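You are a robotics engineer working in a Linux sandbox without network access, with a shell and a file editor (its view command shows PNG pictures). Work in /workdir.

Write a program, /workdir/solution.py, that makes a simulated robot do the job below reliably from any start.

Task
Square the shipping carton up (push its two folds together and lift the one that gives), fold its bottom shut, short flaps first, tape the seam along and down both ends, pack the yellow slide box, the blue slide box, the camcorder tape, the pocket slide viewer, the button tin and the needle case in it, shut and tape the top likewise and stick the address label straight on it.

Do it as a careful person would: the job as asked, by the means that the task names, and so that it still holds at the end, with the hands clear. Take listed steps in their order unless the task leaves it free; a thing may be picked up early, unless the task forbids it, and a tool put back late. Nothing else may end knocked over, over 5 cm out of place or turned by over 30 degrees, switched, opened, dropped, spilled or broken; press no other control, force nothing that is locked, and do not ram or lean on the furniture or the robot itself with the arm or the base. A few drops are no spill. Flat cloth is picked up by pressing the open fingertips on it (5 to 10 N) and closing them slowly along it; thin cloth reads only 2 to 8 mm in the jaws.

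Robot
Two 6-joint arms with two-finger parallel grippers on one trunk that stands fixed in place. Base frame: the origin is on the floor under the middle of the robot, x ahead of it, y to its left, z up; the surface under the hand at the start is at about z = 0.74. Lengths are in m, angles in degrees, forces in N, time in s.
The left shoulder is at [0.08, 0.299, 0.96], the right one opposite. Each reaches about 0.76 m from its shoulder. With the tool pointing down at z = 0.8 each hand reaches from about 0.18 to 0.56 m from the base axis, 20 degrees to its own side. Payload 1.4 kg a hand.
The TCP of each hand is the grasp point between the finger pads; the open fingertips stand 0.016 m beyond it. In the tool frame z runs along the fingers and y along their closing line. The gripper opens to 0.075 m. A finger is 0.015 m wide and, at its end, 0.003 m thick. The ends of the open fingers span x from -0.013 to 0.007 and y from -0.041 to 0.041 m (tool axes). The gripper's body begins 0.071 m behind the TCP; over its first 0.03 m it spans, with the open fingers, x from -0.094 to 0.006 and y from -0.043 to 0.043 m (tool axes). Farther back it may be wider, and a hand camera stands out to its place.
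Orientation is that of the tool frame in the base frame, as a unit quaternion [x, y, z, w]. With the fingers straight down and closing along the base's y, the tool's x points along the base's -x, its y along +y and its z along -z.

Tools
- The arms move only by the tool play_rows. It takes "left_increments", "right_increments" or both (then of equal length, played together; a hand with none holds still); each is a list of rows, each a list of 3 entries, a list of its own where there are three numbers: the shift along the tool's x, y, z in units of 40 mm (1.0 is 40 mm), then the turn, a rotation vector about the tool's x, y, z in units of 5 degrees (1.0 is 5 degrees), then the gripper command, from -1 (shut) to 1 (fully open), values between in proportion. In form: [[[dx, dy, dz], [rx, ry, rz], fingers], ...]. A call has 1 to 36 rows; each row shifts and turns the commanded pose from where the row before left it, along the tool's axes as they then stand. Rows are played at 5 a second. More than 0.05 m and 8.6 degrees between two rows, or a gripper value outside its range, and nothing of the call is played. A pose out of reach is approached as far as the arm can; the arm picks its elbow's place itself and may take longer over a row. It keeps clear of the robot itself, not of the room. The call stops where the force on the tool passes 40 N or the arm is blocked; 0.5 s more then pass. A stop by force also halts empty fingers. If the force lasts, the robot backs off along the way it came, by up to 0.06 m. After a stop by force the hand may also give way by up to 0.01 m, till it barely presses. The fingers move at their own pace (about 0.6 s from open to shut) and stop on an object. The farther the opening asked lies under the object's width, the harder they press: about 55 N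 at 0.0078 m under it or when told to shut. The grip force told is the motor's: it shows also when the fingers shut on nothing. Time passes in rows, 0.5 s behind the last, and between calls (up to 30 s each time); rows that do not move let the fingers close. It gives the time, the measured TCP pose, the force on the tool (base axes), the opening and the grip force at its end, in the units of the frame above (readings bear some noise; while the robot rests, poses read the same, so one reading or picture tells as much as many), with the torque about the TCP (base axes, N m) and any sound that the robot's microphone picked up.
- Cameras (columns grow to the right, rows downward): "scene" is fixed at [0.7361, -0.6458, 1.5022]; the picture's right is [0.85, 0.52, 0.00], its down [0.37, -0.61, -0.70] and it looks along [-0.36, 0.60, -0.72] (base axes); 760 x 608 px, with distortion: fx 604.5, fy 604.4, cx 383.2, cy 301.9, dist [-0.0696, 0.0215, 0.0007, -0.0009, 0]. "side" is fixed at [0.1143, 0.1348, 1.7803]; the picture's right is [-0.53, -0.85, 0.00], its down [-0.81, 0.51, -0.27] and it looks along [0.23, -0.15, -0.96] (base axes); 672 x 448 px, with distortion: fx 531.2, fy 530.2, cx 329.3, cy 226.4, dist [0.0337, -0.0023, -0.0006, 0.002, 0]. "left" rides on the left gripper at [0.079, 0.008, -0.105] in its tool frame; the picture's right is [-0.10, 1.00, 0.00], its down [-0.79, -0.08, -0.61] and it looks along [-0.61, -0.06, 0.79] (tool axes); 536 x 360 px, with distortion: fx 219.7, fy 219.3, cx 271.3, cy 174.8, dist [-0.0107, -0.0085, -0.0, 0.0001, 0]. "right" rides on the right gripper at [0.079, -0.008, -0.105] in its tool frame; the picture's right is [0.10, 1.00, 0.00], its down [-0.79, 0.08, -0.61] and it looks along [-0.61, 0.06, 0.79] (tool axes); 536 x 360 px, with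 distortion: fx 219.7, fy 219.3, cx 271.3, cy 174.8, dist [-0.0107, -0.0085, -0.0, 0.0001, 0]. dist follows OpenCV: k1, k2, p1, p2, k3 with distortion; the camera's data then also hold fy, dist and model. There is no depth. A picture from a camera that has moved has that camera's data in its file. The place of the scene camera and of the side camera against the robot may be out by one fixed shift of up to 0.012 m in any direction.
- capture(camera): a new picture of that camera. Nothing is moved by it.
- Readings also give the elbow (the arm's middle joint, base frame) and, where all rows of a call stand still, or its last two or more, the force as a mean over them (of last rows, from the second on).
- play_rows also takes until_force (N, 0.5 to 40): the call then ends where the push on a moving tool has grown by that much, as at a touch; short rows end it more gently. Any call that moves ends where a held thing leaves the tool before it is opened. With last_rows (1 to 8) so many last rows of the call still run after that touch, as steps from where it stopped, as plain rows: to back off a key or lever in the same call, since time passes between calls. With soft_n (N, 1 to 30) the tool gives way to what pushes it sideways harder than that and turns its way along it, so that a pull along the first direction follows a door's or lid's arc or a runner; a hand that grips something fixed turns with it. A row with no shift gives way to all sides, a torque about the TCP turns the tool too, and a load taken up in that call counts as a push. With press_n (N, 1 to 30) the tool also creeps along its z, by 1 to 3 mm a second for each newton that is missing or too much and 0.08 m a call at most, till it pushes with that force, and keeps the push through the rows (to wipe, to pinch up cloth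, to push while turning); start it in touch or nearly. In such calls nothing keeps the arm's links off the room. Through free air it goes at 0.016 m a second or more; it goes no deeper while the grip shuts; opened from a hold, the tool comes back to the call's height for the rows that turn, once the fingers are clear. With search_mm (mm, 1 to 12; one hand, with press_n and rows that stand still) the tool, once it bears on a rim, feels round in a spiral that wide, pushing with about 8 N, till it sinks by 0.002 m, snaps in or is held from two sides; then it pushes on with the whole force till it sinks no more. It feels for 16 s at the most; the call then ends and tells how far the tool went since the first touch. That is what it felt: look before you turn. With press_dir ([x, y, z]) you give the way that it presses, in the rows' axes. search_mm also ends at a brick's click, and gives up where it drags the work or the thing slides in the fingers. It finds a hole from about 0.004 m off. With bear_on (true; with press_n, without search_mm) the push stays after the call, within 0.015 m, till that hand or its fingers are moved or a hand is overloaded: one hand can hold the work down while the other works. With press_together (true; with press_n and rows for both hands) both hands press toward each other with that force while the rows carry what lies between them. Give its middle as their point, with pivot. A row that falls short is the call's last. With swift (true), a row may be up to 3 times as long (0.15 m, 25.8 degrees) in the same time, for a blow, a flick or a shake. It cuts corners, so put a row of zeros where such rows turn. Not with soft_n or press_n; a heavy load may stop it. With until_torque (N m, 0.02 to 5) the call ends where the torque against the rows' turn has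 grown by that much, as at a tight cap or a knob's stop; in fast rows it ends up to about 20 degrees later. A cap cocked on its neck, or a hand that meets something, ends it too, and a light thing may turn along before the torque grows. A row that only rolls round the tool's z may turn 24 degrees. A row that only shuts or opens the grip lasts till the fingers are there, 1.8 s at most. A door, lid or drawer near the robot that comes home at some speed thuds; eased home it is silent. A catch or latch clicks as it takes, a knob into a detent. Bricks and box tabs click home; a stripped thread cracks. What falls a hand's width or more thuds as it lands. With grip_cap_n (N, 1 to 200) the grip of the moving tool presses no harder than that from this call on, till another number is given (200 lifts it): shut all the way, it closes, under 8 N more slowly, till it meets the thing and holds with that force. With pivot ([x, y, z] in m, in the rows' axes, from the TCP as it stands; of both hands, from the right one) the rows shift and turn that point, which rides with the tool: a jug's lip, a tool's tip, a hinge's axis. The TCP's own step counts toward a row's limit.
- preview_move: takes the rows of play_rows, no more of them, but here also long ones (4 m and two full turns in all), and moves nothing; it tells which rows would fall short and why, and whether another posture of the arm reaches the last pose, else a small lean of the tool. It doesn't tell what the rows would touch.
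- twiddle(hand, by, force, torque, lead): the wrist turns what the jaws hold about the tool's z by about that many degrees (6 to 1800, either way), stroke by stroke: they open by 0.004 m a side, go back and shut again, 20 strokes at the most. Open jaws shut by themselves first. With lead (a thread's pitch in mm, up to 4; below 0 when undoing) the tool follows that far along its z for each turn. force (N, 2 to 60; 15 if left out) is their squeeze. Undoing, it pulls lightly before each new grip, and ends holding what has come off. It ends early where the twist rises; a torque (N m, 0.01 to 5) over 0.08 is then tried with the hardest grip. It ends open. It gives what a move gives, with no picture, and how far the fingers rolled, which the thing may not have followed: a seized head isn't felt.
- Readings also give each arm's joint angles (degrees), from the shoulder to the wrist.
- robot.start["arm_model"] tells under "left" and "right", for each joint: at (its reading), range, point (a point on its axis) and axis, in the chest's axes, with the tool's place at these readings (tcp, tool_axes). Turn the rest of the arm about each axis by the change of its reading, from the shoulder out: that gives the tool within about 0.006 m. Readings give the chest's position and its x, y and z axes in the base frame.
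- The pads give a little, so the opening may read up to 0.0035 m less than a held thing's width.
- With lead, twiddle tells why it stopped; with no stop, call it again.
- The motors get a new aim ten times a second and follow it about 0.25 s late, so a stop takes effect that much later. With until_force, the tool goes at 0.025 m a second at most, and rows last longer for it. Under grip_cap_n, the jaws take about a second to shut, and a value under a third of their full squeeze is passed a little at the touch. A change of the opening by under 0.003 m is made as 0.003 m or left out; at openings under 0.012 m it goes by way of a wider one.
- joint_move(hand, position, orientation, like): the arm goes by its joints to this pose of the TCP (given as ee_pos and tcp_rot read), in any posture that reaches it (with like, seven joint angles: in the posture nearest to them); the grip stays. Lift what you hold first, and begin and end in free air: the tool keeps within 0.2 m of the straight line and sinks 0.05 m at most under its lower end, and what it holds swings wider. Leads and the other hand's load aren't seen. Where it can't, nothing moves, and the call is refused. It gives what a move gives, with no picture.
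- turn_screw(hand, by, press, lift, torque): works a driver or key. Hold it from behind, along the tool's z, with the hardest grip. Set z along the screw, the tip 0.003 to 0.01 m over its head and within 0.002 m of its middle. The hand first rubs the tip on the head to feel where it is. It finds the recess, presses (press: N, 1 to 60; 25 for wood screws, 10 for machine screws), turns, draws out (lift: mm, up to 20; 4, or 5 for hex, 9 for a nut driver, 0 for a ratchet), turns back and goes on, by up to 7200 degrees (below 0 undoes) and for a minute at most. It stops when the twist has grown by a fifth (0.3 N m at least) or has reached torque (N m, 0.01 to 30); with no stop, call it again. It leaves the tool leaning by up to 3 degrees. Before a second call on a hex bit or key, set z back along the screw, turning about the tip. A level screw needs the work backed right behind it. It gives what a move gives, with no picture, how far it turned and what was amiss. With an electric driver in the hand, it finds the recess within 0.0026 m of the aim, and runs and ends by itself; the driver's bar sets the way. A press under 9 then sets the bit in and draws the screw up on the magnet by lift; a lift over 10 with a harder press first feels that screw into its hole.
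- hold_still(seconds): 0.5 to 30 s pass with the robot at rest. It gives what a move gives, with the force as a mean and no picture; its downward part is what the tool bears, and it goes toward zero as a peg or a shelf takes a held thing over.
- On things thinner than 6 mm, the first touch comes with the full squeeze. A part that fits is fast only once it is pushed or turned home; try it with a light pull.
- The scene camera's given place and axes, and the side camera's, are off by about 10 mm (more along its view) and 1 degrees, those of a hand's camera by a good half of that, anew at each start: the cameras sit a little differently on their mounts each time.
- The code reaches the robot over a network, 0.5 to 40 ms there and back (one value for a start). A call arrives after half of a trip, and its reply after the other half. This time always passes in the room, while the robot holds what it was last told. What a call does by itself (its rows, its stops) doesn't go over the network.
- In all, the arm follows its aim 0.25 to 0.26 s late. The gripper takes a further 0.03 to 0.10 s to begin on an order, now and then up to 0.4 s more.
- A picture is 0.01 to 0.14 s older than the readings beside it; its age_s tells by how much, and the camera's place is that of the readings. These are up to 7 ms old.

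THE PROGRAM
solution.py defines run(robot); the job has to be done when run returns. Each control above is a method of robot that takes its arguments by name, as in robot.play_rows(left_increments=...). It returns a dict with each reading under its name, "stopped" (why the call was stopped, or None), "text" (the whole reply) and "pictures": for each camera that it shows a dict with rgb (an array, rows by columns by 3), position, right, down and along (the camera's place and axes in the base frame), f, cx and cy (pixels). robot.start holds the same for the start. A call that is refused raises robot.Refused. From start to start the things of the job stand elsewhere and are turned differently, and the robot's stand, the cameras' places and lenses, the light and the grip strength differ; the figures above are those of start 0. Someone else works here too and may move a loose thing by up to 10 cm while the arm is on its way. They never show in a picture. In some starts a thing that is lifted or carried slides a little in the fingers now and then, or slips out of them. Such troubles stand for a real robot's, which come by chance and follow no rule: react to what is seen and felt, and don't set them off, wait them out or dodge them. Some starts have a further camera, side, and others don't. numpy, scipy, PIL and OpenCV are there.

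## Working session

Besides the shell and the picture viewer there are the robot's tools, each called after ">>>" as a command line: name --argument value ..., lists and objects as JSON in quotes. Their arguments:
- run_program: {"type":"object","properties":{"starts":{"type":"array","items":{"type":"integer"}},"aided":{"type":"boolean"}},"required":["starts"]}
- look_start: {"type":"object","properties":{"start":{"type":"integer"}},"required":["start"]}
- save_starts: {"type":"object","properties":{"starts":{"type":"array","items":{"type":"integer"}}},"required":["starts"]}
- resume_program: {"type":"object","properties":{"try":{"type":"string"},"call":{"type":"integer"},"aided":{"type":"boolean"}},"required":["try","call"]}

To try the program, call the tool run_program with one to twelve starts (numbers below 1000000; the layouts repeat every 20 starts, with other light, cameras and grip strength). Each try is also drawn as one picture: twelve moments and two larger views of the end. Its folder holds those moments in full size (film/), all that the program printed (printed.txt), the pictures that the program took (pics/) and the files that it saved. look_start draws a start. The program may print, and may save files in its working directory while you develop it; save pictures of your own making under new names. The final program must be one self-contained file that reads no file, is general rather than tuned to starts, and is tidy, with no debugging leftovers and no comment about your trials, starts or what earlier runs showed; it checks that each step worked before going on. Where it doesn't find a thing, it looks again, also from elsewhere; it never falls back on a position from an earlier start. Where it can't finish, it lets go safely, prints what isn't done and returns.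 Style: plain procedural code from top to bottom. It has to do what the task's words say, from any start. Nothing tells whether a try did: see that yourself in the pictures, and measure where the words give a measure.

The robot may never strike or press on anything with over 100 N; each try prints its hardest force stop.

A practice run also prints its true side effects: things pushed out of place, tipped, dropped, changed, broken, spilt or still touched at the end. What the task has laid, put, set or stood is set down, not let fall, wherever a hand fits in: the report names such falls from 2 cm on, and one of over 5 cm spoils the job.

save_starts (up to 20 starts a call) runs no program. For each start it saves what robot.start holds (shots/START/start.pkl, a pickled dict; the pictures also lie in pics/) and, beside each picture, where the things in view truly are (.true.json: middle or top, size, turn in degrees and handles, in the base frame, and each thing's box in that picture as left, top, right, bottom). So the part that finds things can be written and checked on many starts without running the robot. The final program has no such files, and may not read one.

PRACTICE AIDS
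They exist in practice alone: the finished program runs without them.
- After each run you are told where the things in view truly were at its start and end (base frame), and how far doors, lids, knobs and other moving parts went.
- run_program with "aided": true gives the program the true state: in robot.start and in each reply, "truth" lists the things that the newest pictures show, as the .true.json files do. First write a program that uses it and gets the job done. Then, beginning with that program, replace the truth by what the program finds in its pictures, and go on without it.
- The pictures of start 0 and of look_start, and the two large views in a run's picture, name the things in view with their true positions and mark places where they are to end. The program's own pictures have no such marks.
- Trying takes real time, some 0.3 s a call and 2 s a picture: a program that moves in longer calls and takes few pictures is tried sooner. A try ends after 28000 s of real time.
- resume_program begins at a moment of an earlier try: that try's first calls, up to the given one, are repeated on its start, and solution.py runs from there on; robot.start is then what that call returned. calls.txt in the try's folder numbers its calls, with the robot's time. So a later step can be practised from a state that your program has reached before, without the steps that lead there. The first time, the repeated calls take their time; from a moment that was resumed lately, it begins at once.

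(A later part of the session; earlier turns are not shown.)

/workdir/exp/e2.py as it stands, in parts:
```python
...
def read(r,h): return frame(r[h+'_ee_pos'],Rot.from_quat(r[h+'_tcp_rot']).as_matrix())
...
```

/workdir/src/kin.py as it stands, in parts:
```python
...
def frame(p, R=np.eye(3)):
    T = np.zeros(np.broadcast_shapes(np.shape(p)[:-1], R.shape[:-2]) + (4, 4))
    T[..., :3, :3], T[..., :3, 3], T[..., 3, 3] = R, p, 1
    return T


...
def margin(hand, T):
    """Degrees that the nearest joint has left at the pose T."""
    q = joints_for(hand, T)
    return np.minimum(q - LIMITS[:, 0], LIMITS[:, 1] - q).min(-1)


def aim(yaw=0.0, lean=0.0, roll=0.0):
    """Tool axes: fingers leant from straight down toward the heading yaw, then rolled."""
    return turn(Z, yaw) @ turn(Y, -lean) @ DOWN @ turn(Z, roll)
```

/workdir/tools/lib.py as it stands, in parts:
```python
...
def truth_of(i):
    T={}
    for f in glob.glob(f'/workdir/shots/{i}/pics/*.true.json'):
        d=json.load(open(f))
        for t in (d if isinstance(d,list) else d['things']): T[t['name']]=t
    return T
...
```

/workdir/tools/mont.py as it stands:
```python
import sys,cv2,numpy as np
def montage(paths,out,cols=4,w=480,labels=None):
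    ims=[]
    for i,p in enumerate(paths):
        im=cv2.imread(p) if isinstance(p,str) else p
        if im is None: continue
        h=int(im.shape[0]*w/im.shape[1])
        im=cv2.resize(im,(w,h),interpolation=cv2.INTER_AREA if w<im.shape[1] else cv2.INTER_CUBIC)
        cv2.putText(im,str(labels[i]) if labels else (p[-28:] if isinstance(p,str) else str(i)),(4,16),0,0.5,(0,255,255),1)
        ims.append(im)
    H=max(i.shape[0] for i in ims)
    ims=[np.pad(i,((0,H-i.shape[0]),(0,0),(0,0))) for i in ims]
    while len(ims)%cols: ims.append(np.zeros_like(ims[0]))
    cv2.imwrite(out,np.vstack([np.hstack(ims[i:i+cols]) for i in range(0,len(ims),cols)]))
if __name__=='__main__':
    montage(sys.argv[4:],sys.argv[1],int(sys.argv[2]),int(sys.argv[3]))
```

```bash
cd /workdir && cat src/see.py src/dbg.py tools/mk.py
```

```text
# ---------------------------------------------------------------- cameras

def given_place(picture):
    u, _, v = np.linalg.svd(np.array([picture['right'], picture['down'], picture['along']], float).T)
    return frame(picture['position'], u @ v)


def look(camera):
    """A new picture, with the camera's true place under 'T'."""
    picture = dict(S['robot'].capture(camera=camera)['pictures'][camera], name=camera)
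    picture['T'] = S['fixed'].get(camera, given_place(picture))
    if camera in HANDS:
        picture['q'] = link_angles(camera)
        if camera not in S['mount']:
            S['mount'][camera] = inverse(reading(S['reply'], camera)) @ picture['T']
        picture['T'] = pose(camera) @ S['mount'][camera]
    return picture


def lens(picture):
    K = np.array([[picture['f'], 0, picture['cx']], [0, picture.get('fy', picture['f']), picture['cy']], [0, 0, 1]])
    return K, np.array(picture.get('dist', np.zeros(5)), float)


def project(picture, points):
    K, (k1, k2, p1, p2, k3) = lens(picture)
    c = apply(inverse(picture['T']), points)
    depth = np.maximum(c[..., 2], 1e-3)
    x, y = c[..., 0] / depth, c[..., 1] / depth
    r = np.minimum(x * x + y * y, 10)
    s = 1 + k1 * r + k2 * r * r + k3 * r ** 3
    u = (x * s + 2 * p1 * x * y + p2 * (r + 2 * x * x)) * K[0, 0] + K[0, 2]
    v = (y * s + p1 * (r + 2 * y * y) + 2 * p2 * x * y) * K[1, 1] + K[1, 2]
    unseen = (c[..., 2] < 0.01) | (r > 1.5 * (K[0, 2] ** 2 + K[1, 2] ** 2) / K[0, 0] ** 2)
    return np.where(unseen[..., None], -99.0, np.stack([u, v], -1))


def bearings(picture, pixels):
    n = cv2.undistortPoints(np.asarray(pixels, float).reshape(-1, 1, 2), *lens(picture)).reshape(-1, 2)
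    rays = np.c_[n, np.ones(len(n))]
    return rays / np.linalg.norm(rays, axis=1, keepdims=True)


def on_plane(picture, pixels, height):
    rays, eye = bearings(picture, pixels) @ picture['T'][:3, :3].T, picture['T'][:3, 3]
    return eye + rays * ((height - eye[2]) / np.minimum(rays[:, 2:], -1e-3))


def grid(x0, x1, y0, y1, z, step):
    x, y = np.meshgrid(np.arange(x1, x0, -step), np.arange(y1, y0, -step), indexing='ij')
    return np.stack([x, y, np.full(x.shape, z)], -1)


def sample(picture, points, image=None):
    return cv2.remap(picture['rgb'] if image is None else image, project(picture, points).astype(np.float32),
                     None, cv2.INTER_LINEAR)


def features(picture, mask):
    """SIFT points of the picture itself and of the table as seen from above."""
    sift = cv2.SIFT_create(nfeatures=600, contrastThreshold=0.015, edgeThreshold=8, enable_precise_upscale=True)
    grey = cv2.cvtColor(picture['rgb'], cv2.COLOR_RGB2GRAY)
    plan = grid(0.1, 0.7, -0.75, 0.65, 0.755, 0.0016)
    seen = cv2.erode(sample(picture, plan, mask), np.ones((13, 13), np.uint8))
    pixels, marks = [np.zeros((0, 2))], [np.zeros((0, 128), np.float32)]
    for flat, image, allowed in ((False, grey, mask), (True, sample(picture, plan, grey), seen)):
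        points, found = sift.detectAndCompute(image, allowed)
        small = [p.size < 14 for p in points]
        if any(small):
            uv = np.array([p.pt for p in points])[small]
            if flat:
                uv = project(picture, plan[0, 0] - 0.0016 * np.c_[uv[:, 1], uv[:, 0], np.zeros(len(uv))])
            pixels.append(uv)
            marks.append(found[small])
    pixels, marks = np.vstack(pixels), np.vstack(marks)
    return pixels, bearings(picture, pixels), np.sqrt(marks / marks.sum(1, keepdims=True))


def matches(first, second, A, B):
    """Bearings of the points that two pictures, taken at about A and B, have in common."""
    alike = first[2] @ second[2].T
    j = alike.argmax(1)
    best = alike.max(1)
    i = np.nonzero((best > 0.92) & (alike.max(0)[j] == best))[0]
    j = j[i]
    same = abs(second[0][j][:, None] - second[0]).sum(2) < 4
    clear = 1 - best[i] < 0.7 * (1 - np.where(same, 0, alike[i]).max(1, initial=0))
    a, b = first[1][i[clear]], second[1][j[clear]]
    ra, rb, base = a @ A[:3, :3].T, b @ B[:3, :3].T, unit(B[:3, 3] - A[:3, 3])
    normal = np.cross(base, ra)
    likely = (abs((normal * rb).sum(1)) < 0.22 * np.linalg.norm(normal, axis=1)) & (ra @ base > rb @ base - 0.2)
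    a, b = a[likely], b[likely]
    if len(a) >= 14:
        good = cv2.findEssentialMat(a[:, :2] / a[:, 2:], b[:, :2] / b[:, 2:], np.eye(3), cv2.RANSAC, 0.99, 0.0045)[1]
        if good is not None and np.count_nonzero(good) >= 12:
            return a[good.ravel() > 0], b[good.ravel() > 0]
    return a[:0], b[:0]


def epipolar(places, I, J, a, b, focal):
    """Pixels by which matched bearings miss each other."""
    ra, rb = np.einsum('nij,nj->ni', places[I, :3, :3], a), np.einsum('nij,nj->ni', places[J, :3, :3], b)
    base = places[J, :3, 3] - places[I, :3, 3]
    ca, cb = np.cross(base, ra), np.cross(base, rb)
    return (ra * cb).sum(1) / np.sqrt((cb * cb).sum(1) / focal[I] ** 2 + (ca * ca).sum(1) / focal[J] ** 2)


def finger_marks(pictures):
    """Mask of what the open hand leaves free in its own pictures, and the pixels of its two tips."""
    light = np.percentile([p['rgb'][..., 0] for p in pictures], 65, axis=0).astype(np.float32)
    dark, bright = np.percentile(light[120:200, 170:370], [4, 70])
    _, labels = cv2.connectedComponents((light < (dark + bright) / 2).astype(np.uint8))
    hand = labels == np.bincount(labels[260:][labels[260:] > 0]).argmax()
    tips = []
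    for left in (150, 268):
        v, u = np.nonzero(hand[:, left:left + 118])
        top, column = v.min() - 5, int(u[v < v.min() + 2].mean()) + left - 7
        patch = cv2.resize(light[top:top + 14, column:column + 15], None, fx=4, fy=4, interpolation=cv2.INTER_CUBIC)
        v, u = np.nonzero(patch < np.percentile(patch, [4, 70]).mean())
        tips.append([(u[v < v.min() + 8].mean() + 0.5) / 4 - 0.5 + column, v.min() / 4 - 0.5 + top])
    hand[285:, 100:440] = True
    return cv2.erode((~hand).astype(np.uint8) * 255, np.ones((11, 11), np.uint8)), np.array(tips)


def calibrate(pictures):
    """Fit the encoders' offsets and the cameras' true places to pictures of the resting table."""
    fixed = [p['name'] for p in pictures if p['name'] not in HANDS]
    own = {h: [p for p in pictures if p['name'] == h] for h in HANDS}
    marks = {h: finger_marks(own[h]) for h in HANDS}
    S['free'] = {h: marks[h][0] for h in HANDS}
    found = [features(p, S['free'].get(p['name'], np.full(p['rgb'].shape[:2], 255, np.uint8))) for p in pictures]
    pairs = [(i, j, *matches(found[i], found[j], pictures[i]['T'], pictures[j]['T']))
             for i in range(len(pictures)) for j in range(i)]
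    I, J = (np.concatenate([np.full(len(p[2]), p[k]) for p in pairs]) for k in (0, 1))
    a, b = (np.vstack([p[k] for p in pairs]) for k in (2, 3))
    focal = np.array([p['f'] for p in pictures])
    spread = np.array([2, 1, 1, 3, 3, 4, 0.005, 0.005, 0.01, 0.5, 0.5, 0.5] * 2
                      + [0.015, 0.015, 0.02, 1, 1, 1] * len(fixed))

    def nudged(T, by):
        return T @ frame(by[:3], turn(by[3:6], 1))

    def unpack(x):
        x = x * spread
        return ({h: x[12 * k:12 * k + 6] for k, h in enumerate(HANDS)},
                {h: nudged(S['mount'][h], x[12 * k + 6:]) for k, h in enumerate(HANDS)},
                {p['name']: nudged(p['T'], x[24 + 6 * fixed.index(p['name']):]) for p in pictures if p['name'] in fixed})

    def misses(x):
        offset, mount, stands = unpack(x)
        places = np.array([stands[p['name']] if p['name'] in fixed else
                           forward(p['name'], p['q'] + offset[p['name']]) @ mount[p['name']] for p in pictures])
        tips = [project(dict(own[h][0], T=mount[h]), [[0.0047, -0.0395, 0.016], [0.0047, 0.0395, 0.016]])
                - marks[h][1] for h in HANDS]
        return np.r_[epipolar(places, I, J, a, b, focal), np.ravel(tips)]

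    x = np.zeros(len(spread))
    for scale in (40, 20, 10, 5, 3, 2, 1.5, 1.5, 1.5):
        miss = misses(x)
        weight = np.r_[np.full(len(I), 0.35), np.full(8, 2.0)] / np.sqrt(1 + (miss / scale) ** 2) ** 1.5
        slopes = np.array([(misses(x + 1e-3 * e) - miss) / 1e-3 for e in np.eye(len(x))]) * weight
        x -= np.linalg.solve(slopes @ slopes.T + np.eye(len(x)), slopes @ (miss * weight) + x)
    miss = misses(x)
    S['offset'], S['mount'], S['fixed'] = unpack(x)
    for h in HANDS:
        S['goal'][h] = pose(h)
    return np.count_nonzero(abs(miss) < 1), np.median(abs(miss)), miss[-8:]


# Tool place (y toward the hand's own side), heading, lean and roll of the calibration views.
SURVEY = ((0.30, 0.22, 0.99, -10, 5, 50), (0.33, 0.33, 0.93, 0, -12, 0), (0.45, 0.25, 0.98, -60, 25, 0),
          (0.44, 0.05, 0.94, -80, 10, -40), (0.40, -0.05, 1.08, -45, 35, -50), (0.33, -0.08, 0.93, -50, 10, 10),
          (0.33, 0.02, 0.96, 30, 25, 0), (0.28, 0.10, 0.95, -40, -8, -30), (0.28, 0.30, 0.98, -50, 35, -40),
          (0.36, 0.27, 0.95, 60, 8, -10), (0.27, 0.33, 1.0, 0, 0, -20))


def survey():
    pictures = []
    move(PARK)
    for hand in HANDS:
        s = SIDE[hand]
        for x, y, z, yaw, lean, roll in SURVEY:
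            go(hand, frame([x, s * y, z], aim(s * yaw, lean, s * roll)), wait=2)
            pictures.append(look(hand))
        go(hand, PARK[hand], wait=2)
        pictures.append(look(hand))
    return pictures + [look(name) for name in S['robot'].start['pictures'] if name not in HANDS]

import pickle,base64,zlib,time
np.set_printoptions(precision=3,suppress=True,linewidth=200)
class Counter:
    def __init__(s,robot,n): s.r=robot; s.n=n; s.start=robot.start; s.Refused=robot.Refused; s.truth={}
    def __getattr__(s,k):
        def f(**a):
            out=getattr(s.r,k)(**a); s.n+=1
            if out.get('stopped'): print('  STOP',s.n,out['stopped'][:200])
            for line in out['text'].split('\n'):
                if any(w in line for w in ('sound','short','heard','note')): print('  TXT',s.n,line[:200])
            if k=='capture':
                for t in out.get('truth',[]): s.truth[t['name']]=t
            return out
        return f
def check(name):
    pickle.dump(({k:v for k,v in S.items() if k!='robot'},S['robot'].n),open(f'ck_{name}.pkl','wb'))
    print('CHECK',name,S['robot'].n,'t',S['reply']['t'])
NSNAP=[0]
def snap(name,cams=('scene','side'),say=True):
    S['robot'].truth={}; out=[]
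    for c in cams:
        p=look(c); cv2.imwrite(f'snap_{NSNAP[0]:02d}_{name}_{c}.png',p['rgb'][...,::-1]); out.append(p)
    T=S['robot'].truth
    pickle.dump((out,T,{h:pose(h) for h in HANDS},{k:v for k,v in S['reply'].items() if k not in('pictures','truth')}),open(f'snap_{NSNAP[0]:02d}_{name}.pkl','wb'))
    if say:
        c=T.get('shipping carton',{})
        print(NSNAP[0],name,c.get('centre'),c.get('yaw'),c.get('tilt'),' '.join(''.join(w[0] for w in n.split()[2:])+'=%d'%t['now'] for n,t in T.items() if 'now' in t))
    NSNAP[0]+=1
    return T
def tell(*hands):
    for h in hands:
        P=pose(h); G=S['goal'][h]
        print('   ',h,P[:3,3],'err',((P[:3,3]-G[:3,3])*1000).round(1),rotvec(P[:3,:3]@G[:3,:3].T).round(1),'F',S['reply'][h+'_ft_force'],'w',width(h))
def start(robot):
    if STATE is None:
        begin(Counter(robot,0)); S['truth0']={t['name']:t for t in robot.start.get('truth',[])}
        return None
    st,n=pickle.loads(zlib.decompress(base64.b64decode(STATE)))
    begin(robot); S.update(st); S['robot']=Counter(robot,n)
    S.setdefault('push',{h:np.zeros(3) for h in HANDS})
    S.setdefault('load',{h:(np.zeros(3),np.zeros(3)) for h in HANDS})
    return STAGE
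def force(h,at=None):
    at=S['contact'][h] if at is None else at
    q=joints_for(h,reading(S['reply'],h)); T,P,A=chain(h,q+S['offset'][h])
    tau=np.radians(joints_for(h,S['command'][h])-q-give(h,q,*S['load'][h]))*STIFFNESS
    J=np.cross(A,apply(T,at)-P); w=1/(np.radians(FRICTION)*STIFFNESS)
    return np.linalg.lstsq(J*w[:,None],tau*w,rcond=None)[0].round(1)
def tf(*hands):
    print('     ',*[f"{h[0]} {apply(pose(h),S['contact'][h])} e{((apply(pose(h),S['contact'][h])-apply(S['goal'][h],S['contact'][h]))*1000).round().astype(int)} f{force(h)}" for h in hands])
def part(T,n):
    t=T.get('shipping carton '+n); return None if t is None else np.array(t['centre'])
def parts(T):
    print('     ',' '.join(''.join(w[0] for w in n.split()[2:])+str(t['centre']) for n,t in T.items() if 'now' in t))
def model_parts(th,flap):
    c,s=np.cos(np.radians(th)),np.sin(np.radians(th)); out={}
    walls={'front':(vec(-.075*c,-.075*s,0),Y,.048),'back':(vec(.075*c,.075*s,0),-Y,.048),'right':(vec(.11,0,0),vec(-s,c,0),.044),'left':(vec(-.11,0,0),vec(s,-c,0),.044)}
    for n,(p,inw,h) in walls.items():
        out[n+' wall']=p
        for e,sg in(('bottom',1),('top',-1)):
            a=np.radians(flap.get(f'{n} {e} flap',0)); out[f'{n} {e} flap']=p+sg*Z*(h+.0375*np.cos(a))+inw*.0375*np.sin(a)
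    return out
def true_carton(T,guess,th=90):
    obs={n[16:]:np.array(t['centre']) for n,t in T.items() if n.startswith('shipping carton ') and 'now' in t}
    if 'shipping carton' in T: obs['front wall']=np.array(T['shipping carton']['centre'])
    fl={n[16:]:t['now'] for n,t in T.items() if 'now' in t}
    th=fl.get('left wall',fl.get('right wall',180-fl.get('back wall',180-th))); M=model_parts(th,fl)
    def un(x): return frame(guess[:3,3]+x[:3],turn(x[3:],57.3)@guess[:3,:3])
    r=least_squares(lambda x:np.r_[np.ravel([apply(un(x),M[n])-p for n,p in obs.items()]),x*1e-3],np.zeros(6)); C=un(r.x)
    print('    carton',C[:3,3],'x',C[:3,0],'z',C[:3,2],'head %.1f th %.0f res %.4f'%(np.degrees(np.arctan2(C[1,0],C[0,0])),th,abs(r.fun).max()))
    return C,th
FL={'left':(vec(-.11,0,.044),X),'right':(vec(.11,0,.044),-X),'front':(vec(0,-.075,.048),Y),'back':(vec(0,.075,.048),-Y)}
def spot(C,f,a,out=0.004,r=0.06,side=0):
    p,n=FL[f]; c,s=np.cos(np.radians(a)),np.sin(np.radians(a))
    return apply(C,p+r*(n*s+Z*c)+out*(-n*c+Z*s)+side*np.cross(Z,n))
def normal(C,f,a): return C[:3,:3]@(FL[f][1]*np.cos(np.radians(a))-Z*np.sin(np.radians(a)))
ROLLER=vec(0.141,-0.050,0)
def gun(C,x,z,b,y=0):
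    R=turn(Y,b)@turn(X,90); return C@frame(vec(x,y,z)-R@ROLLER,R)@S['H']
def gs(name,cams=('scene','side')):
    T=snap(name,cams); g=T.get('red tape gun',{}); G=pose('right')@inverse(S['H']); C=S['C'][0]
    print('   gun',None if not g else ((np.array(g['centre'])-G[:3,3])*1000).round(),'roller',(apply(inverse(C)@G,ROLLER)*1000).round(),'ax',(C[:3,:3].T@G[:3,2]).round(2),'F',(C[:3,:3].T@force('right',apply(inverse(S['H']),ROLLER))).round(1),[n for n in T if 'tape' in n and n not in('red tape gun','camcorder tape')])
    return T
def load(w): S['load']['right']=(vec(0,0,w),apply(inverse(S['H']),[0.02,0,0]))
def true_H(T):
    g=T['red tape gun']; G=pose('right')@inverse(S['H']); a=unit(G[:3,:3]@vec(-0.094,-0.0176,0)); b=unit(np.array(g['handles'][0])-g['centre']); k=np.cross(a,b)
    G=frame(g['centre'],turn(k,57.3)@G[:3,:3]); S['H']=inverse(G)@pose('right'); print('   H',S['H'][:3,3],'turned',(k*57.3).round(1),g['yaw'],g['tilt'],angle_of(G[1,2],G[0,2]))
import sys,pickle,base64,zlib,os,glob
parts=[p for p in ['kin','arm','see','find','job','dbg'] if os.path.exists(f'src/{p}.py')]
s=''.join(open(f'src/{p}.py').read() for p in parts)
if len(sys.argv)>2:
    d=glob.glob(f'runs/{sys.argv[2]}*')[0]
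    raw=open(f'{d}/ck_{sys.argv[3]}.pkl','rb').read(); st,n=pickle.loads(raw)
    st['reply']={k:v for k,v in st['reply'].items() if k!='pictures'}
    s+=f"STATE={base64.b64encode(zlib.compress(pickle.dumps((st,n))))!r}\nSTAGE={sys.argv[3]!r}\n"; print('resume',d,n)
else: s+="STATE=None\n"
s+=open(sys.argv[1]).read()
open('solution.py','w').write(s); compile(s,'solution.py','exec')
```

```bash
cd /workdir && for e in e10 e15 e20 e21; do echo "=== $e"; cat exp/$e.py; done
```

```text
=== e10
def run(robot):
    start(robot)
    cx,cy,_=S['truth0']['shipping carton']['centre']
    S['contact']={'left':vec(0.006,0.003,0.016),'right':vec(0,-0.0375,0.016)}; R='right'
    RL=turn(X,-25)@aim(0,-8)
    xr=cx+0.112; yl=cy-0.015
    def L(x,z): return tip([x,yl,z],RL,S['contact']['left'])
    def P(y,z,l): return tip([xr,y,z],turn(X,l)@aim(0,0),S['contact'][R])
    swing({'left':L(cx+0.135,0.79),'right':P(cy-0.263,0.82,11)},grip={'left':SHUT})
    move({'left':L(cx+0.130,0.761),'right':P(cy-0.263,0.756,11)},speed=0.08); settle(HANDS,0.001)
    move({'left':L(cx+0.116,0.7585),R:P(cy-0.259,0.753,17)},speed=0.02); settle(['left'],0.001)
    move({'left':L(cx+0.115,0.7535)},speed=0.02,push={'left':[-1,0,-16]},least=5); tf(*HANDS)
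    snap('c',['left','right','scene'])
    check('pin')
    for a in (2,6,12,20,30,40,50,60):
        c,s=np.cos(np.radians(a)),np.sin(np.radians(a))
        move({R:P(cy-0.107-0.147*c,0.746+0.147*s,min(28,15+a)),'left':S['goal']['left']},speed=0.04,push={R:[0,5 if a<3 else 7,0],'left':[-1,-5,-16]},least=4); snap('lift%d'%a,['scene']); tf(*HANDS)
    check('open')
    for a in (55,50,40,30,20):
        c,s=np.cos(np.radians(a)),np.sin(np.radians(a))
        move({R:P(cy-0.110-0.15*c,0.744+0.15*s,28)},speed=0.04,least=4); snap('back%d'%a,['scene']); tf(R)
    check('back')
=== e15
LIE=np.array([-Y,Z,-X]).T
def run(robot):
    st=start(robot); L='left'; R='right'
    S.setdefault('solids',{}); S.setdefault('carried',{})
    if st=='at':
        cx,cy=0.308,0.042
        S['contact']={h:vec(0,0,0.016) for h in HANDS}
        def both(a,out=0):
            k=np.clip((a-25)/60,0,1) if not out else 1; x,y=cx+0.06*k,cy-0.06*k
            c,s=np.cos(np.radians(a)),np.sin(np.radians(a))
            return {R:tip([x,y-0.118-0.15*c-out,0.734+0.15*s],turn(X,np.interp(a,[15,60],[8,0]))@aim(0,15*k)),
                    L:tip([x,y+0.116+out/2,0.7505],turn(X,-50 if out else -np.interp(a,[40,120],[10,50]))@aim(0,8*k))}
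        move({R:shifted(S['goal'][R],0,-0.045,0.04)})
        move({L:shifted(both(15)[L],0,0.008,0.001),R:shifted(both(15)[R],0,-0.008,0)},grip={R:SHUT},speed=0.05); snap('at',['scene']); tf(*HANDS)
        for a in (25,35,50,65,85,105,125):
            F=3
            move(both(a),speed=0.06,push={R:[0,F,-F*a/150],L:[0,-F,-2]},least=3)
            if a in(35,65,85,125): snap('push%d'%a,['scene']); tf(*HANDS)
        move({h:[both(b,0.004)[h] for b in np.linspace(125,65,7)] for h in HANDS},speed=0.05)
        for h in HANDS: relax(h)
        move({L:[shifted(S['goal'][L],0,0.02,0.02),shifted(S['goal'][L],0,0.03,0.16)],R:shifted(S['goal'][R],0,-0.1,0.06)},speed=0.15)
        S['C']=true_carton(snap('rel'),frame([0.37,-0.03,0.826],LIE)); check('tube')
    if S['C'][1]<60: return
    C,th=S['C']; top=apply(C,model_parts(th,{})['back wall']); C=frame(top-0.075*C[:3,1],C[:3,:3])
    H=frame([0.01,0.075,0.105],aim(0,45,0))
    E=apply(C,[0,-0.077,-0.123]); ax=-C[:3,0]
    def tipped(a): return frame(E,turn(ax,a))@frame(-E)@C
    T=C@H; T=frame(T[:3,3],turn(ax,26)@T[:3,:3])
    S['solids']={'top':(C@frame([0,0.075,0]),(0.11,0.002,0.123)),'l':(C@frame([-0.12,0,0]),(0.012,0.075,0.12))}; t=time.time()
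    pre=shifted(T,-0.04,0.025,0); print(margin(L,pre),room(L,joints_for(L,pre),0.07))
    travel(L,pre,grip=opening(0.07)); print(time.time()-t); snap('pre',['scene'])
    go(L,[T],speed=0.05); snap('at',['left','scene'])
    go(L,tipped(26)@H,grip=opening(0.008),speed=0.08); fingers(L,SHUT); snap('grip',['left','scene']); tf(L)
    F=frame([0.38,-0.04,0.872],turn(Z,-55))
    go(L,[shifted(tipped(60),-0.09,0,0.01)@H,shifted(F,0,0,0.025)@H],speed=0.1,spin=30); settle([L]); true_carton(snap('air'),F)
    go(L,F@H,speed=0.03); fingers(L,opening(0.03)); go(L,F@H@frame([0,0,-0.08])); S['C']=true_carton(snap('free',['left','scene','side']),F)
    check('stood')
=== e20
def run(robot):
    st=start(robot); L='left'; R='right'
    C,th=S['C']
    def flap(t,a): return C@frame([0.11,0.075,0.044],turn(Z,t-90))@frame([0,-0.075,0],turn(Y,-a))
    G=frame([0,-0.015,0.058],aim(90,20))
    if st=='held':
        C=C@frame([0.075*np.cos(np.radians(th)),0.075*np.sin(np.radians(th))-0.075,0])
        S['solids']={'carton':(C,(0.11,0.075,0.125))}
        travel(R,shifted(flap(th,0)@G,0,0,0.05),grip=opening(0.06)); go(R,flap(th,0)@G,speed=0.06,exact=True); fingers(R,SHUT)
        go(R,[flap(91,0)@G],speed=0.05,spin=20)
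        fingers(L,opening(0.03)); go(L,shifted(S['goal'][L]@frame([0,0,-0.05]),0,0,0.03)); C,th=S['C']=true_carton(snap('sq'),C); check('sq')
    def spot(h,a,out=0.006,r=0.055,y=0):
        s=-SIDE[h]; n=vec(-s,0,0); c,sn=np.cos(np.radians(a)),np.sin(np.radians(a))
        return vec(0.11*s,y,0.044)+r*(n*sn+Z*c)+out*(-n*c+Z*sn)
    S['contact'][R]=vec(0,0,0); hold=S['goal'][R]
    def pushed(P,a,F=6.5):
        f=F*C[:3,:3]@vec(np.cos(np.radians(a)),0,-np.sin(np.radians(a)))
        move({L:P,R:hold},push={L:f,R:f*[-1,-1,0]},speed=0.06,least=3)
    def A(a,out=0.008,y=-0.015): return C@tip(spot(L,a,out,0.06,y),aim(15,20),[0,0.0325,0.016])
    S['contact'][L]=vec(-0.006,0.0325,0.016)
    travel(L,A(0,0.045,-0.025),grip=opening(0.065)); settle([L])
    go(L,A(0),speed=0.05); snap('touch',['left','side'])
    for a in (15,35,55,75):
        pushed(A(a),a); T=snap('f%d'%a,['side','left']); tf(*HANDS)
    if T['shipping carton left bottom flap']['now']<50: return
    pushed([A(45),A(20),shifted(A(20),0,0,0.04)],0,0); snap('r75',['side'])
    def B(a,out=0.003): return C@tip(spot(L,a,out,0.058),aim(0,25))
    S['contact'][L]=vec(0,0,0.016)
    go(L,B(20),grip=SHUT)
    for top in (90,115,140):
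        pushed(B(50),50,3)
        for a in np.linspace(70,top,3): pushed(B(a),a)
        snap('p%d'%top,['side','left']); tf(*HANDS)
        pushed([B(a) for a in np.linspace(top,25,5)],0,0); S['C']=true_carton(snap('r%d'%top,['side','left']),C)
    check('one')
=== e21
def run(robot):
    st=start(robot); L='left'; R='right'
    C,th=S['C']; A=aims(range(0,360,15),(10,20,30,40,50),range(0,360,15))
    if st=='one':
        S['solids']={'carton':(C,(0.11,0.075,0.125))}
        H=C@frame([-0.07,0.075,0.105],aim(0,45,0))
        go(L,[shifted(S['goal'][L],0,0,0.06),shifted(H,0,0,0.05)],grip=opening(0.04)); go(L,H,exact=True,speed=0.08); fingers(L,SHUT)
        fingers(R,opening(0.03)); go(R,shifted(S['goal'][R],0,0,0.05))
        sol=[(C@frame([0,s*0.075,0]),(0.11,0.002,0.123)) for s in(1,-1)]+[(C@frame([s*0.11,0,0]),(0.002,0.075,0.046)) for s in(1,-1)]
        paths=tip(np.array([spot(C,R,a,o) for a,o in((0,0.025),(90,0),(125,0))]),A[:,None])
        k,sc,_=ranked(R,paths,sol,A[:,:,2]@normal(C,R,0)); Q=A[k[0]]; print(sc[0],(C[:3,:3].T@Q).T[[0,2]])
        S['contact']={L:vec(0,0,0),R:vec(0,0,0.016)}
        travel(R,tip(spot(C,R,0,0.025),Q),grip=SHUT); settle([R]); go(R,tip(spot(C,R,0,0.008),Q))
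        for a in (15,35,60,90,125):
            f=6*normal(C,R,a); move({R:tip(spot(C,R,a,0.004,0.057),Q),L:H},push={R:f,L:f*[-1,-1,0]},speed=0.07,least=2); snap('f%d'%a,['side']); tf(*HANDS)
        move({R:[tip(spot(C,R,a,0.006),Q) for a in(90,50,20)],L:H},speed=0.1)
        fingers(L,opening(0.03)); move({h:shifted(S['goal'][h],0,0,0.05) for h in HANDS})
        C,th=S['C']=true_carton(snap('two'),C); check('two')
    F={L:'back',R:'front'}; S['contact']={h:vec(0,0,0.016) for h in HANDS}; S['solids']={'carton':(C,(0.11,0.075,0.125))}
    paths={h:tip(np.array([spot(C,F[h],a,o) for a,o in((0,0.025),(90,0))]),A[:,None]) for h in HANDS}
    k,sc=paired(paths,[(C,(0.11,0.075,0.05))],{h:-abs(A[:,:,2]@normal(C,F[h],0)-0.5) for h in HANDS},{L:0,R:0})
    print(sc,[(C[:3,:3].T@A[k[h]]).T[[0,2]] for h in HANDS],[margin(h,paths[h][k[h]]) for h in HANDS])
    def at(*a): return {h:tip(spot(C,F[h],*a),A[k[h]]) for h in HANDS}
    for h in HANDS: travel(h,at(0,0.025)[h],grip=SHUT)
    settle(HANDS); move(at(0,0.008),speed=0.05); snap('pre')
    for a in (15,35,60,85):
        move(at(a),push={h:8*normal(C,F[h],a) for h in HANDS},speed=0.07,least=2); T=snap('f%d'%a,['side','scene']); tf(*HANDS)
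    check('down')
    for f in (5,3,1):
        move(at(88),push={h:f*normal(C,F[h],88) for h in HANDS},least=2); snap('h%d'%f,['scene']); tf(*HANDS)
    move({h:[at(a,0.008)[h] for a in (70,50,30)] for h in HANDS},speed=0.08); S['C']=true_carton(snap('rest'),C); check('creased')
```

```bash
cd /workdir && for e in e26 e28 e29 e31 e32; do echo "=== $e"; cat exp/$e.py; done; cat tools/lib.py tools/sv.py; ls runs | tr '\n' ' '
```

```text
=== e26
def run(robot):
    st=start(robot); L='left'; R='right'
    C,th=S['C']; RC=C[:3,:3]
    def fl(T,n): return T.get(f'shipping carton {n} bottom flap',{}).get('now',90)
    S['solids']={'carton':(C,(0.11,0.075,0.125))}
    I=C@tip([-0.058,0.022,0.045],aim(180,40,180),[-0.007,0,0.016])
    S['contact']={L:vec(0,0,0),R:vec(-0.05,0,-0.027)}
    def G(s,a): return C@frame([0,s*0.075,0.048],turn(X,s*a))@frame([-0.092,0,0.052],aim(0,55))
    print([margin(L,G(s,a)).round() for s in(-1,1) for a in(0,50,85)],[apart(balls(L,joints_for(L,G(-1,a)),0),balls(R,joints_for(R,I),0)).round(3) for a in(0,25,50)])
    travel(L,G(-1,0)@frame([0,0,-0.06]),grip=opening(0.03)); go(L,G(-1,0),speed=0.08,exact=True); fingers(L,SHUT)
    travel(R,shifted(I,0,0,0.09),grip=SHUT); go(R,shifted(I,0,0,0.04),speed=0.08); settle([R])
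    go(R,I,push={R:-3*Z},speed=0.05,least=2); T=snap('i',['side','left']); tf(R); check('iron')
    for a in (25,48):
        go(L,[G(-1,a-12),G(-1,a)],push={L:-3*Z},spin=25); T=snap('f%d'%a,['side','scene']); tf(*HANDS)
    true_carton(T,C); check('half')
    if fl(T,'front')<25: return
    go(R,[shifted(I,0,0,0.04),shifted(I,RC@vec(0.03,0,0.09))],speed=0.1); snap('out',['side']); travel(R,PARK[R])
    go(L,[G(-1,a) for a in(60,75,88)],push={L:-4*Z},spin=25); T=snap('f88',['side','scene']); tf(L); tell(L)
    go(L,[G(-1,a) for a in(75,60,45)]); fingers(L,opening(0.025)); go(L,G(-1,45)@frame([0,0,-0.06]))
    C,th=S['C']=true_carton(snap('front'),C); check('front')
    travel(L,G(1,0)@frame([0,0,-0.06]),grip=opening(0.03)); go(L,G(1,0),speed=0.08,exact=True); fingers(L,SHUT)
    go(L,[G(1,a) for a in(12,25)],push={L:-3*Z},spin=25)
    go(L,[G(1,a) for a in(40,55,70,88)],push={L:-4*Z},spin=25); T=snap('b88',['side','scene']); tf(L); tell(L)
    go(L,[G(1,a) for a in(75,60,45)]); fingers(L,opening(0.025)); go(L,G(1,45)@frame([0,0,-0.06]))
    C,th=S['C']=true_carton(snap('back'),C); check('creased')
=== e28
def run(robot):
    st=start(robot); L='left'; R='right'
    C,th=S['C']; RC=C[:3,:3]
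    S['solids']={'carton':(C,(0.11,0.075,0.125))}
    def G(s,a): return C@frame([0,s*0.075,0.048],turn(X,s*a))@frame([-0.092,0,0.052],aim(0,55))
    relax(R); go(R,[shifted(S['goal'][R],0,0,0.03),C@tip([-0.04,0.025,0.15],aim(155,45,160))],speed=0.1)
    A=aims(range(0,360,15),(0,10,20,30,40,50),range(0,360,15)); S['contact'][R]=vec(0,0,0.016)
    paths=tip(np.array([spot(C,'back',a,o,0.06,0.0) for a,o in((0,0.025),(90,0))]),A[:,None])
    k,sc,_=ranked(R,paths,[(C,(0.11,0.075,0.05)),(C@frame([-0.16,0,0.13]),(0.07,0.08,0.1))],A[:,:,2]@normal(C,'back',0)); P=A[k[0]]; print(sc[0],(RC.T@P).T[[0,2]],margin(R,paths[k[0]]))
    def B(a,out=0.004): return tip(spot(C,'back',a,out,0.058,0.0),P)
    travel(R,shifted(B(0,0.025),0,0,0.03)); go(R,B(0,0.015),exact=True)
    for aa in ((0,10,20),(30,40,50),(60,70),(80,88,88)):
        track({L:[G(-1,max(a,48)) for a in aa],R:[B(a) for a in aa]}); T=snap('b%d'%aa[-1],['side','scene']); tf(*HANDS)
    C,th=S['C']=true_carton(T,C); check('down')
    relax(L); relax(R); move({L:[G(-1,a) for a in(75,60,45)],R:[B(a) for a in(70,50,25)]},speed=0.08); fingers(L,opening(0.025)); go(L,G(-1,45)@frame([0,0,-0.06])); travel(R,PARK[R])
    C,th=S['C']=true_carton(snap('creased'),C); check('creased')
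=== e29
def run(robot):
    st=start(robot); L='left'; R='right'
    C,th=S['C']; RC=C[:3,:3]
    S['solids']={'carton':(C,(0.11,0.075,0.11))}
    if st=='creased':
        G=frame([0.354,-0.315,0.778],turn(Z,5)); S['gun0']=G; H=S['H']=frame([-0.045,-0.017,-0.002],aim(0,0))
        travel(R,shifted(G@H,0,0,0.07),grip=opening(0.05)); go(R,G@H,speed=0.06,exact=True); fingers(R,SHUT)
        relax(R); load(5); G2=frame([0.30,-0.36,0.790],turn(Z,70))
        go(R,[shifted(G@H,0,0,0.05),shifted(G2@H,0,0,0.04),G2@H],speed=0.08); load(0); go(R,shifted(G2@H,0,0,-0.012),speed=0.04); fingers(R,opening(0.05)); go(R,shifted(G2@H,0,0,0.08))
        g=snap('parked',['scene','side',R]).get('red tape gun'); print(g); G=frame(g['centre'],turn(Z,g['yaw'])) if g else shifted(G2,0,0,-0.012)
        H=S['H']=frame([-0.04,-0.017,-0.004],aim(0,10,180))
        travel(R,shifted(G@H,0,0,0.08)); go(R,G@H,speed=0.06,exact=True); fingers(R,SHUT); gs('grip',[R,'scene'])
        relax(R); load(5); go(R,shifted(G@H,0,0,0.16),speed=0.08)
        swing({R:gun(C,0.19,0.02,105)},speed=0.12,spin=25); settle([R]); gs('over',[R,'scene','side']); tell(R); check('gun'); st='gun'
    def P(z): return C@tip([-0.075,0,z],aim(0,20))
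    if st=='gun':
        S['contact']={L:vec(0,0,0.016),R:apply(inverse(S['H']),ROLLER)}
        travel(L,P(0.125),grip=OPEN); settle([L]); track({L:[P(z) for z in(0.085,0.07,0.055,0.048,0.048,0.048)]},most=24); T=snap('held',['scene','side',L]); tf(L)
        C,th=S['C']=true_carton(T,C); RC=C[:3,:3]; check('held')
    go(R,gun(C,0.135,0.0,105),speed=0.05,exact=True); gs('near')
    for f in (2,4,6):
        go(R,gun(C,0.124,0.0,105),push={R:RC@vec(-f,0,0)},least=3); gs('p%d'%f)
    check('pressed')
    for z in (0.02,0.04):
        go(R,gun(C,0.124,z,105),push={R:RC@vec(-4,0,0)},least=3); gs('up')
    go(R,[gun(C,0.122,0.056,100),gun(C,0.11,0.062,90)],push={R:RC@vec(-1,0,0)},least=3); gs('corner')
    for x in (0.08,0.04):
        go(R,gun(C,x,0.062,90),push={R:RC@vec(-1,0,-6)},least=4); gs('top',['scene','side',L])
    check('top')
=== e31
def run(robot):
    st=start(robot); L='left'; R='right'
    C,th=S['C']; RC=C[:3,:3]; S['contact'][R]=apply(inverse(S['H']),ROLLER)
    def step(x,z,b,fx,fz,cams=('side',)):
        track({R:gun(C,x,z,b)},push={R:RC@vec(fx,0,fz)},speed=0.06,most=8); return gs('x%dz%d'%(x*1000,z*1000),cams)
    for z in (0.005,0.02,0.035): step(0.124,z,110,-4,0)
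    step(0.123,0.05,108,-1.5,0); step(0.118,0.064,105,0,0); step(0.108,0.068,105,0,0); step(0.096,0.066,105,0,0,['side','scene',L])
    step(0.09,0.062,105,0,-3); step(0.075,0.062,105,0,-3); step(0.06,0.062,105,0,-6); step(0.04,0.062,105,0,-6);step(0.02,0.062,105,0,-6,['side','scene',L]); check('top')
    relax(L); go(L,shifted(S['goal'][L],0,0,0.06),speed=0.04); gs('letgo',['side','scene',L]); check('letgo')
    go(R,gun(C,0.02,0.075,105),speed=0.04); gs('lift',['side','scene',L])
=== e32
def run(robot):
    st=start(robot); L='left'; R='right'
    C,th=S['C']=true_carton(snap('c'),S['C'][0]); RC=C[:3,:3]
    def step(x,z,b,fx,fz,y=0):
        track({R:gun(C,x,z,b,y)},push={R:RC@vec(fx,0,fz)},speed=0.08,most=5)
        print(b,(apply(inverse(C)@pose(R)@inverse(S['H']),ROLLER)*1000).round(),(RC.T@force(R)).round(1))
    travel(L,frame([0.30,0.2,1.0],aim(-60,45)))
    relax(R); go(R,[gun(C,0.02,0.1,105),gun(C,0.3,0.12,105)]); gs('away',['side','scene',L]); print(S['reply']['text'][:600])
    go(R,gun(C,0.05,0.08,105),exact=True); true_H(gs('back'))
    for b in (105,120,130,138,146,154,162): step(0.05,0.062,b,0,-3)
    gs('blade',['scene',L])
    for x in (0.02,0.005,-0.01): step(x,0.062,162,0,-6)
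    gs('blade2',['scene','side'])
    for b in (154,146,138,130,120): step(-0.01,0.062,b,0,-6)
    relax(R); go(R,[gun(C,-0.01,0.09,110),gun(C,-0.1,0.08,100)],exact=True)
    for f in (0,0,1,2,3,4): step(-0.1,0.064,100,0,-f)
    for x in (-0.08,-0.06): step(x,0.062,100,0,-5)
    gs('rev',['scene','side',L])
import sys,pickle,glob,os,json
sys.path.insert(0,'/workdir/tools')
from mont import montage
for _p in ['kin','arm','see','find','job']:
    if os.path.exists(f'/workdir/src/{_p}.py'): exec(compile(open(f'/workdir/src/{_p}.py').read(),_p+'.py','exec'))
np.set_printoptions(precision=3,suppress=True,linewidth=200)
def rd(r): return glob.glob(f'/workdir/runs/{r}*')[0]
def snaps(r,pat='*'): return [pickle.load(open(f,'rb')) for f in sorted(glob.glob(f'{rd(r)}/snap_{pat}.pkl'))]
def plan(p,x0,x1,y0,y1,z,step,tick=0.02,T=np.eye(4)):
    im=sample(p,apply(T,grid(x0,x1,y0,y1,z,step)))[...,::-1].copy()
    for x in np.arange(np.ceil(x0/tick)*tick,x1,tick):
        cv2.putText(im,'%d'%round(x*1000),(0,int((x1-x)/step)+4),0,0.4,(255,0,0),1)
        for y in np.arange(np.ceil(y0/tick)*tick,y1,tick):
            cv2.circle(im,(int(round((y1-y)/step)),int(round((x1-x)/step))),1,(255,255,0),-1)
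    for y in np.arange(np.ceil(y0/tick)*tick,y1,tick): cv2.putText(im,'%d'%round(y*1000),(int((y1-y)/step)-12,10),0,0.4,(255,0,0),1)
    return im
def survey_of(r):
    st,n=pickle.load(open(rd(r)+'/ck_cal.pkl','rb')); S.update(st)
    pics,_=pickle.load(open(rd(r)+'/survey.pkl','rb'))
    for p in pics: p['T']=S['fixed'][p['name']] if p['name'] in S['fixed'] else forward(p['name'],p['q']+S['offset'][p['name']])@S['mount'][p['name']]
    return pics
def tri(obs):
    H=np.zeros((3,3)); g=np.zeros(3)
    for p,uv in obs:
        r=p['T'][:3,:3]@bearings(p,uv)[0]; A=np.eye(3)-np.outer(r,r); H+=A; g+=A@p['T'][:3,3]
    return np.linalg.solve(H,g)
def cloud(pics):
    F=[features(p,S['free'].get(p['name'],np.full(p['rgb'].shape[:2],255,np.uint8))) for p in pics]; out=[]
    for i in range(len(pics)):
        for j in range(i):
            A,B=pics[i]['T'],pics[j]['T']; a,b=matches(F[i],F[j],A,B)
            if len(a)==0: continue
            ra,rb=a@A[:3,:3].T,b@B[:3,:3].T; d=B[:3,3]-A[:3,3]; c=(ra*rb).sum(1)
            s=(ra@d-c*(rb@d))/(1-c*c); t=(c*(ra@d)-rb@d)/(1-c*c); P=A[:3,3]+ra*s[:,None]; Q=B[:3,3]+rb*t[:,None]
            k=(c<0.96)&(np.linalg.norm(P-Q,axis=1)<0.002); out.append(np.c_[(P+Q)[k]/2,np.tile([i,j],(k.sum(),1))])
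    return np.vstack(out)
def truth_of(i):
    T={}
    for f in glob.glob(f'/workdir/shots/{i}/pics/*.true.json'):
        d=json.load(open(f))
        for t in (d if isinstance(d,list) else d['things']): T[t['name']]=t
    return T
S.setdefault('carried',{})
# sv.py run pattern [cols width] [cx cy cz r]: montage of snaps, cropped about a point
exec(open('/workdir/tools/lib.py').read())
r,pat=sys.argv[1:3]; cols=int(sys.argv[3]); w=int(sys.argv[4]); ims=[];labs=[]
fs=sorted(sum([glob.glob(f'{rd(r)}/snap_{q}.png') for q in pat.split(',')],[]))
for f in fs:
    base,cam=f[:-4].rsplit('_',1); p=[q for q in pickle.load(open(base+'.pkl','rb'))[0] if q['name']==cam][0]
    im=p['rgb'][...,::-1].copy()
    if cam in HANDS: im=cv2.resize(cv2.rotate(im,cv2.ROTATE_180)[:,28:508],(w,w*3//4),interpolation=cv2.INTER_CUBIC)
    elif len(sys.argv)>5:
        c=np.array(sys.argv[5:8],float); u=project(p,c); k=w/(2*float(sys.argv[8])*p['f']/np.linalg.norm(c-p['T'][:3,3]))
        im=cv2.warpAffine(im,np.array([[k,0,w/2-k*u[0]],[0,k,w*3/8-k*u[1]]]),(w,w*3//4),flags=cv2.INTER_CUBIC)
    ims.append((255*(im/255.)**0.8).astype(np.uint8)); labs.append(os.path.basename(base)[5:])
montage(ims,'/workdir/v/m.png',cols,w,labs)
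002_start0 003_start0 003_start1 003_start5 004_start1 005_start14 006_start14 007_start14 008_start14 009_start14 010_start14 011_start14 012_start14 013_start14 014_start14 015_start14 016_start14 017_start14 018_start14 019_start14 020_start14 021_start14 022_start14 023_start14 024_start14 025_start14 026_start14 027_start14 028_start14 029_start14 030_start14 031_start14 032_start14 033_start14 034_start14 035_start14 036_start14 037_start14 038_start14 039_start14 040_start14 041_start14 042_start14 043_start14 044_start14 045_start14 046_start14 047_start14 048_start14 049_start14 050_start14 051_start14 052_start14 053_start14 
```

View /workdir/start0/pics/000_scene.png

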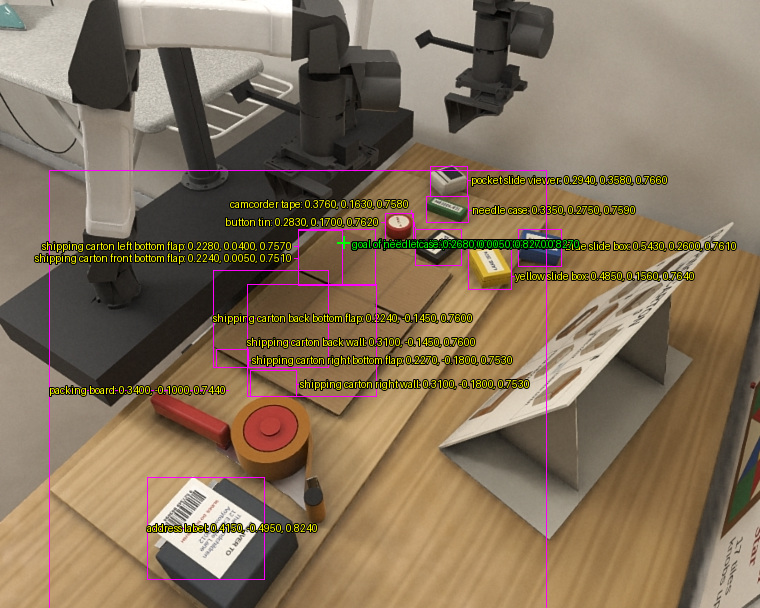

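```bash
cd /workdir && cat > /tmp/l1.py <<'EOF'
exec(open('/workdir/tools/lib.py').read())
T=truth_of(14); print(T['address label']); print({k:v for k,v in T.items() if 'label' in k or 'goal' in k}.keys())
for cy in (-0.102,0.005,0.042,0.1,0.183):
    for yaw in (0,-20,-40):
        print(cy,yaw,[[int(margin('right',frame([0.362,cy-0.5,0.824],aim(yaw,l,r)))) for l in (40,50,60,70,80)] for r in (90,-90)])
EOF
python3 /tmp/l1.py; cat shots/14/pics/*scene*.true.json | head -c 3000
```

```text
{'name': 'address label', 'centre': [0.421, -0.457, 0.824], 'size': [0.076, 0.114, 0.0], 'yaw': -90.0, 'tilt': 0, 'foot_top_z': [0.823, 0.825]}
dict_keys(['address label'])
-0.102 0 [[53, 44, 36, 28, 21], [-17, -15, -11, -3, 5]]
-0.102 -20 [[53, 45, 39, 25, 2], [7, 9, 12, 9, -14]]
-0.102 -40 [[39, 35, 29, 9, -12], [28, 28, 26, 5, -16]]
0.005 0 [[41, 35, 30, 27, 0], [-2, -1, 2, 1, -27]]
0.005 -20 [[30, 22, 17, 1, -24], [21, 15, 9, -13, -39]]
0.005 -40 [[23, 15, 10, -13, -38], [28, 20, 14, -4, -29]]
0.042 0 [[34, 27, 22, 18, -11], [3, 5, 6, -11, -40]]
0.042 -20 [[24, 16, 10, -9, -35], [19, 11, 5, -20, -46]]
0.042 -40 [[19, 10, 5, -21, -47], [26, 18, 12, -3, -30]]
0.1 0 [[24, 16, 11, 0, -29], [13, 5, 0, -30, -57]]
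0.1 -20 [[15, 7, 2, -27, -53], [16, 8, 3, -23, -50]]
0.1 -40 [[11, 5, 0, -28, -55], [25, 18, 13, 5, -24]]
0.183 0 [[14, 6, 0, -29, -56], [12, 3, -1, -37, -63]]
0.183 -20 [[10, 2, -3, -41, -67], [19, 12, 7, -6, -37]]
0.183 -40 [[-9, -9, -6, -3, -40], [31, 26, 22, 19, 2]]
{"time_s": 0.0, "things": [{"name": "shipping carton", "centre": [0.313, 0.042, 0.751], "size": [0.22, 0.096, 0.004], "yaw": -90.0, "tilt": 0, "foot_top_z": [0.749, 0.752], "box": [391, 305, 494, 352]}, {"name": "yellow slide box", "centre": [0.533, 0.291, 0.762], "size": [0.075, 0.054, 0.03], "yaw": 116.0, "tilt": 10, "foot_top_z": [0.74, 0.784], "box": [456, 458, 510, 503]}, {"name": "shipping carton inside", "top": [0.271, 0.042, 0.827], "size": [0.208, 0.138], "yaw": -90.0}, {"name": "blue slide box", "centre": [0.485, 0.381, 0.764], "size": [0.075, 0.054, 0.03], "yaw": 169.0, "tilt": 0, "foot_top_z": [0.749, 0.779], "box": [519, 456, 582, 521]}, {"name": "camcorder tape", "centre": [0.336, 0.228, 0.758], "size": [0.075, 0.053, 0.018], "yaw": 0.0, "tilt": 0, "foot_top_z": [0.749, 0.767], "box": [485, 336, 535, 389]}, {"name": "pocket slide viewer", "centre": [0.231, 0.227, 0.766], "size": [0.056, 0.06, 0.034], "yaw": -90.0, "tilt": 0, "foot_top_z": [0.749, 0.783], "box": [518, 308, 557, 338]}, {"name": "button tin", "centre": [0.268, 0.307, 0.762], "size": [0.054, 0.054, 0.026], "yaw": -74.0, "tilt": 0, "foot_top_z": [0.749, 0.775], "box": [555, 338, 590, 373]}, {"name": "needle case", "centre": [0.345, 0.374, 0.759], "size": [0.08, 0.03, 0.02], "yaw": 103.0, "tilt": 0, "foot_top_z": [0.749, 0.769], "box": [560, 395, 615, 433]}, {"name": "address label", "centre": [0.421, -0.457, 0.824], "size": [0.076, 0.114, 0.0], "yaw": -90.0, "tilt": 0, "foot_top_z": [0.823, 0.825], "box": [139, 162, 211, 218]}, {"name":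 "shipping carton back bottom flap", "centre": [0.227, -0.108, 0.76], "handles": [[0.198, -0.144, 0.76]], "moves": "turns", "axis": [0.01, -1.0, 0.0], "pivot": [0.266, -0.108, 0.76], "now": 0.0, "shut_open": [90.0, 0.0], "box": [329, 190, 444, 267]}, {"name": "shipping carton back wall", "centre": [0.314, -0.107, 0.76], "moves": "turns", "axis": [-1.0, -0.01, 0.0], "pivot": [0.315, -0.217, 0.758], "now": 178.0, "shut_open": [90.0, 0.0], "box": [296, 214, 424, 306]}, {"name": "shipping carton front bottom flap", "centre": [0.226, 0.042, 0.751], "handles": [[0.196, 0.077, 0.751]], "moves": "turns", "axis": [-0.01, 1.0, 0.0], "pivot": [0.264, 0.042, 0.751], "now": 0.0, "shut_open": [90.0, 0.0], "box": [422, 241, 512, 308]}, {"name": "packing board", "centre": [0.343, -0.062, 0.744], "size": [0.92, 0.36, 0.009], "yaw": -90.0, "tilt": 0, "foot_top_z": [0.74, 0.749], "box": [128, 128, 642, 507]}, {"name": "shipping carton left bottom flap", "centre": [0.23, 0.077, 0.757], "handles": [[0.2, 0.053, 0.758]], "moves": "turns", "axis": [0.01, -1.0, 0.03], "pivot": [0.268, 0.077, 0.757], "now": 0.0, "shut_open": [90.0, 0.0], "box": [423, 242, 512, 310]}, {"name": "shipping carton left wall", "centre": [0.312, 0.078, 0.757], "moves": "turns", "axis": [-1.0, -0.01, 0.0], "pivot": [0.313, 0.003, 0.758], "now": 2.0, "shut_open": [90.0, 0.0], "box": [394, 269, 493, 349]}, {"name": "shipping carton right bottom flap", "centre": [0.232, -0.143, 0.753], "hand
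```

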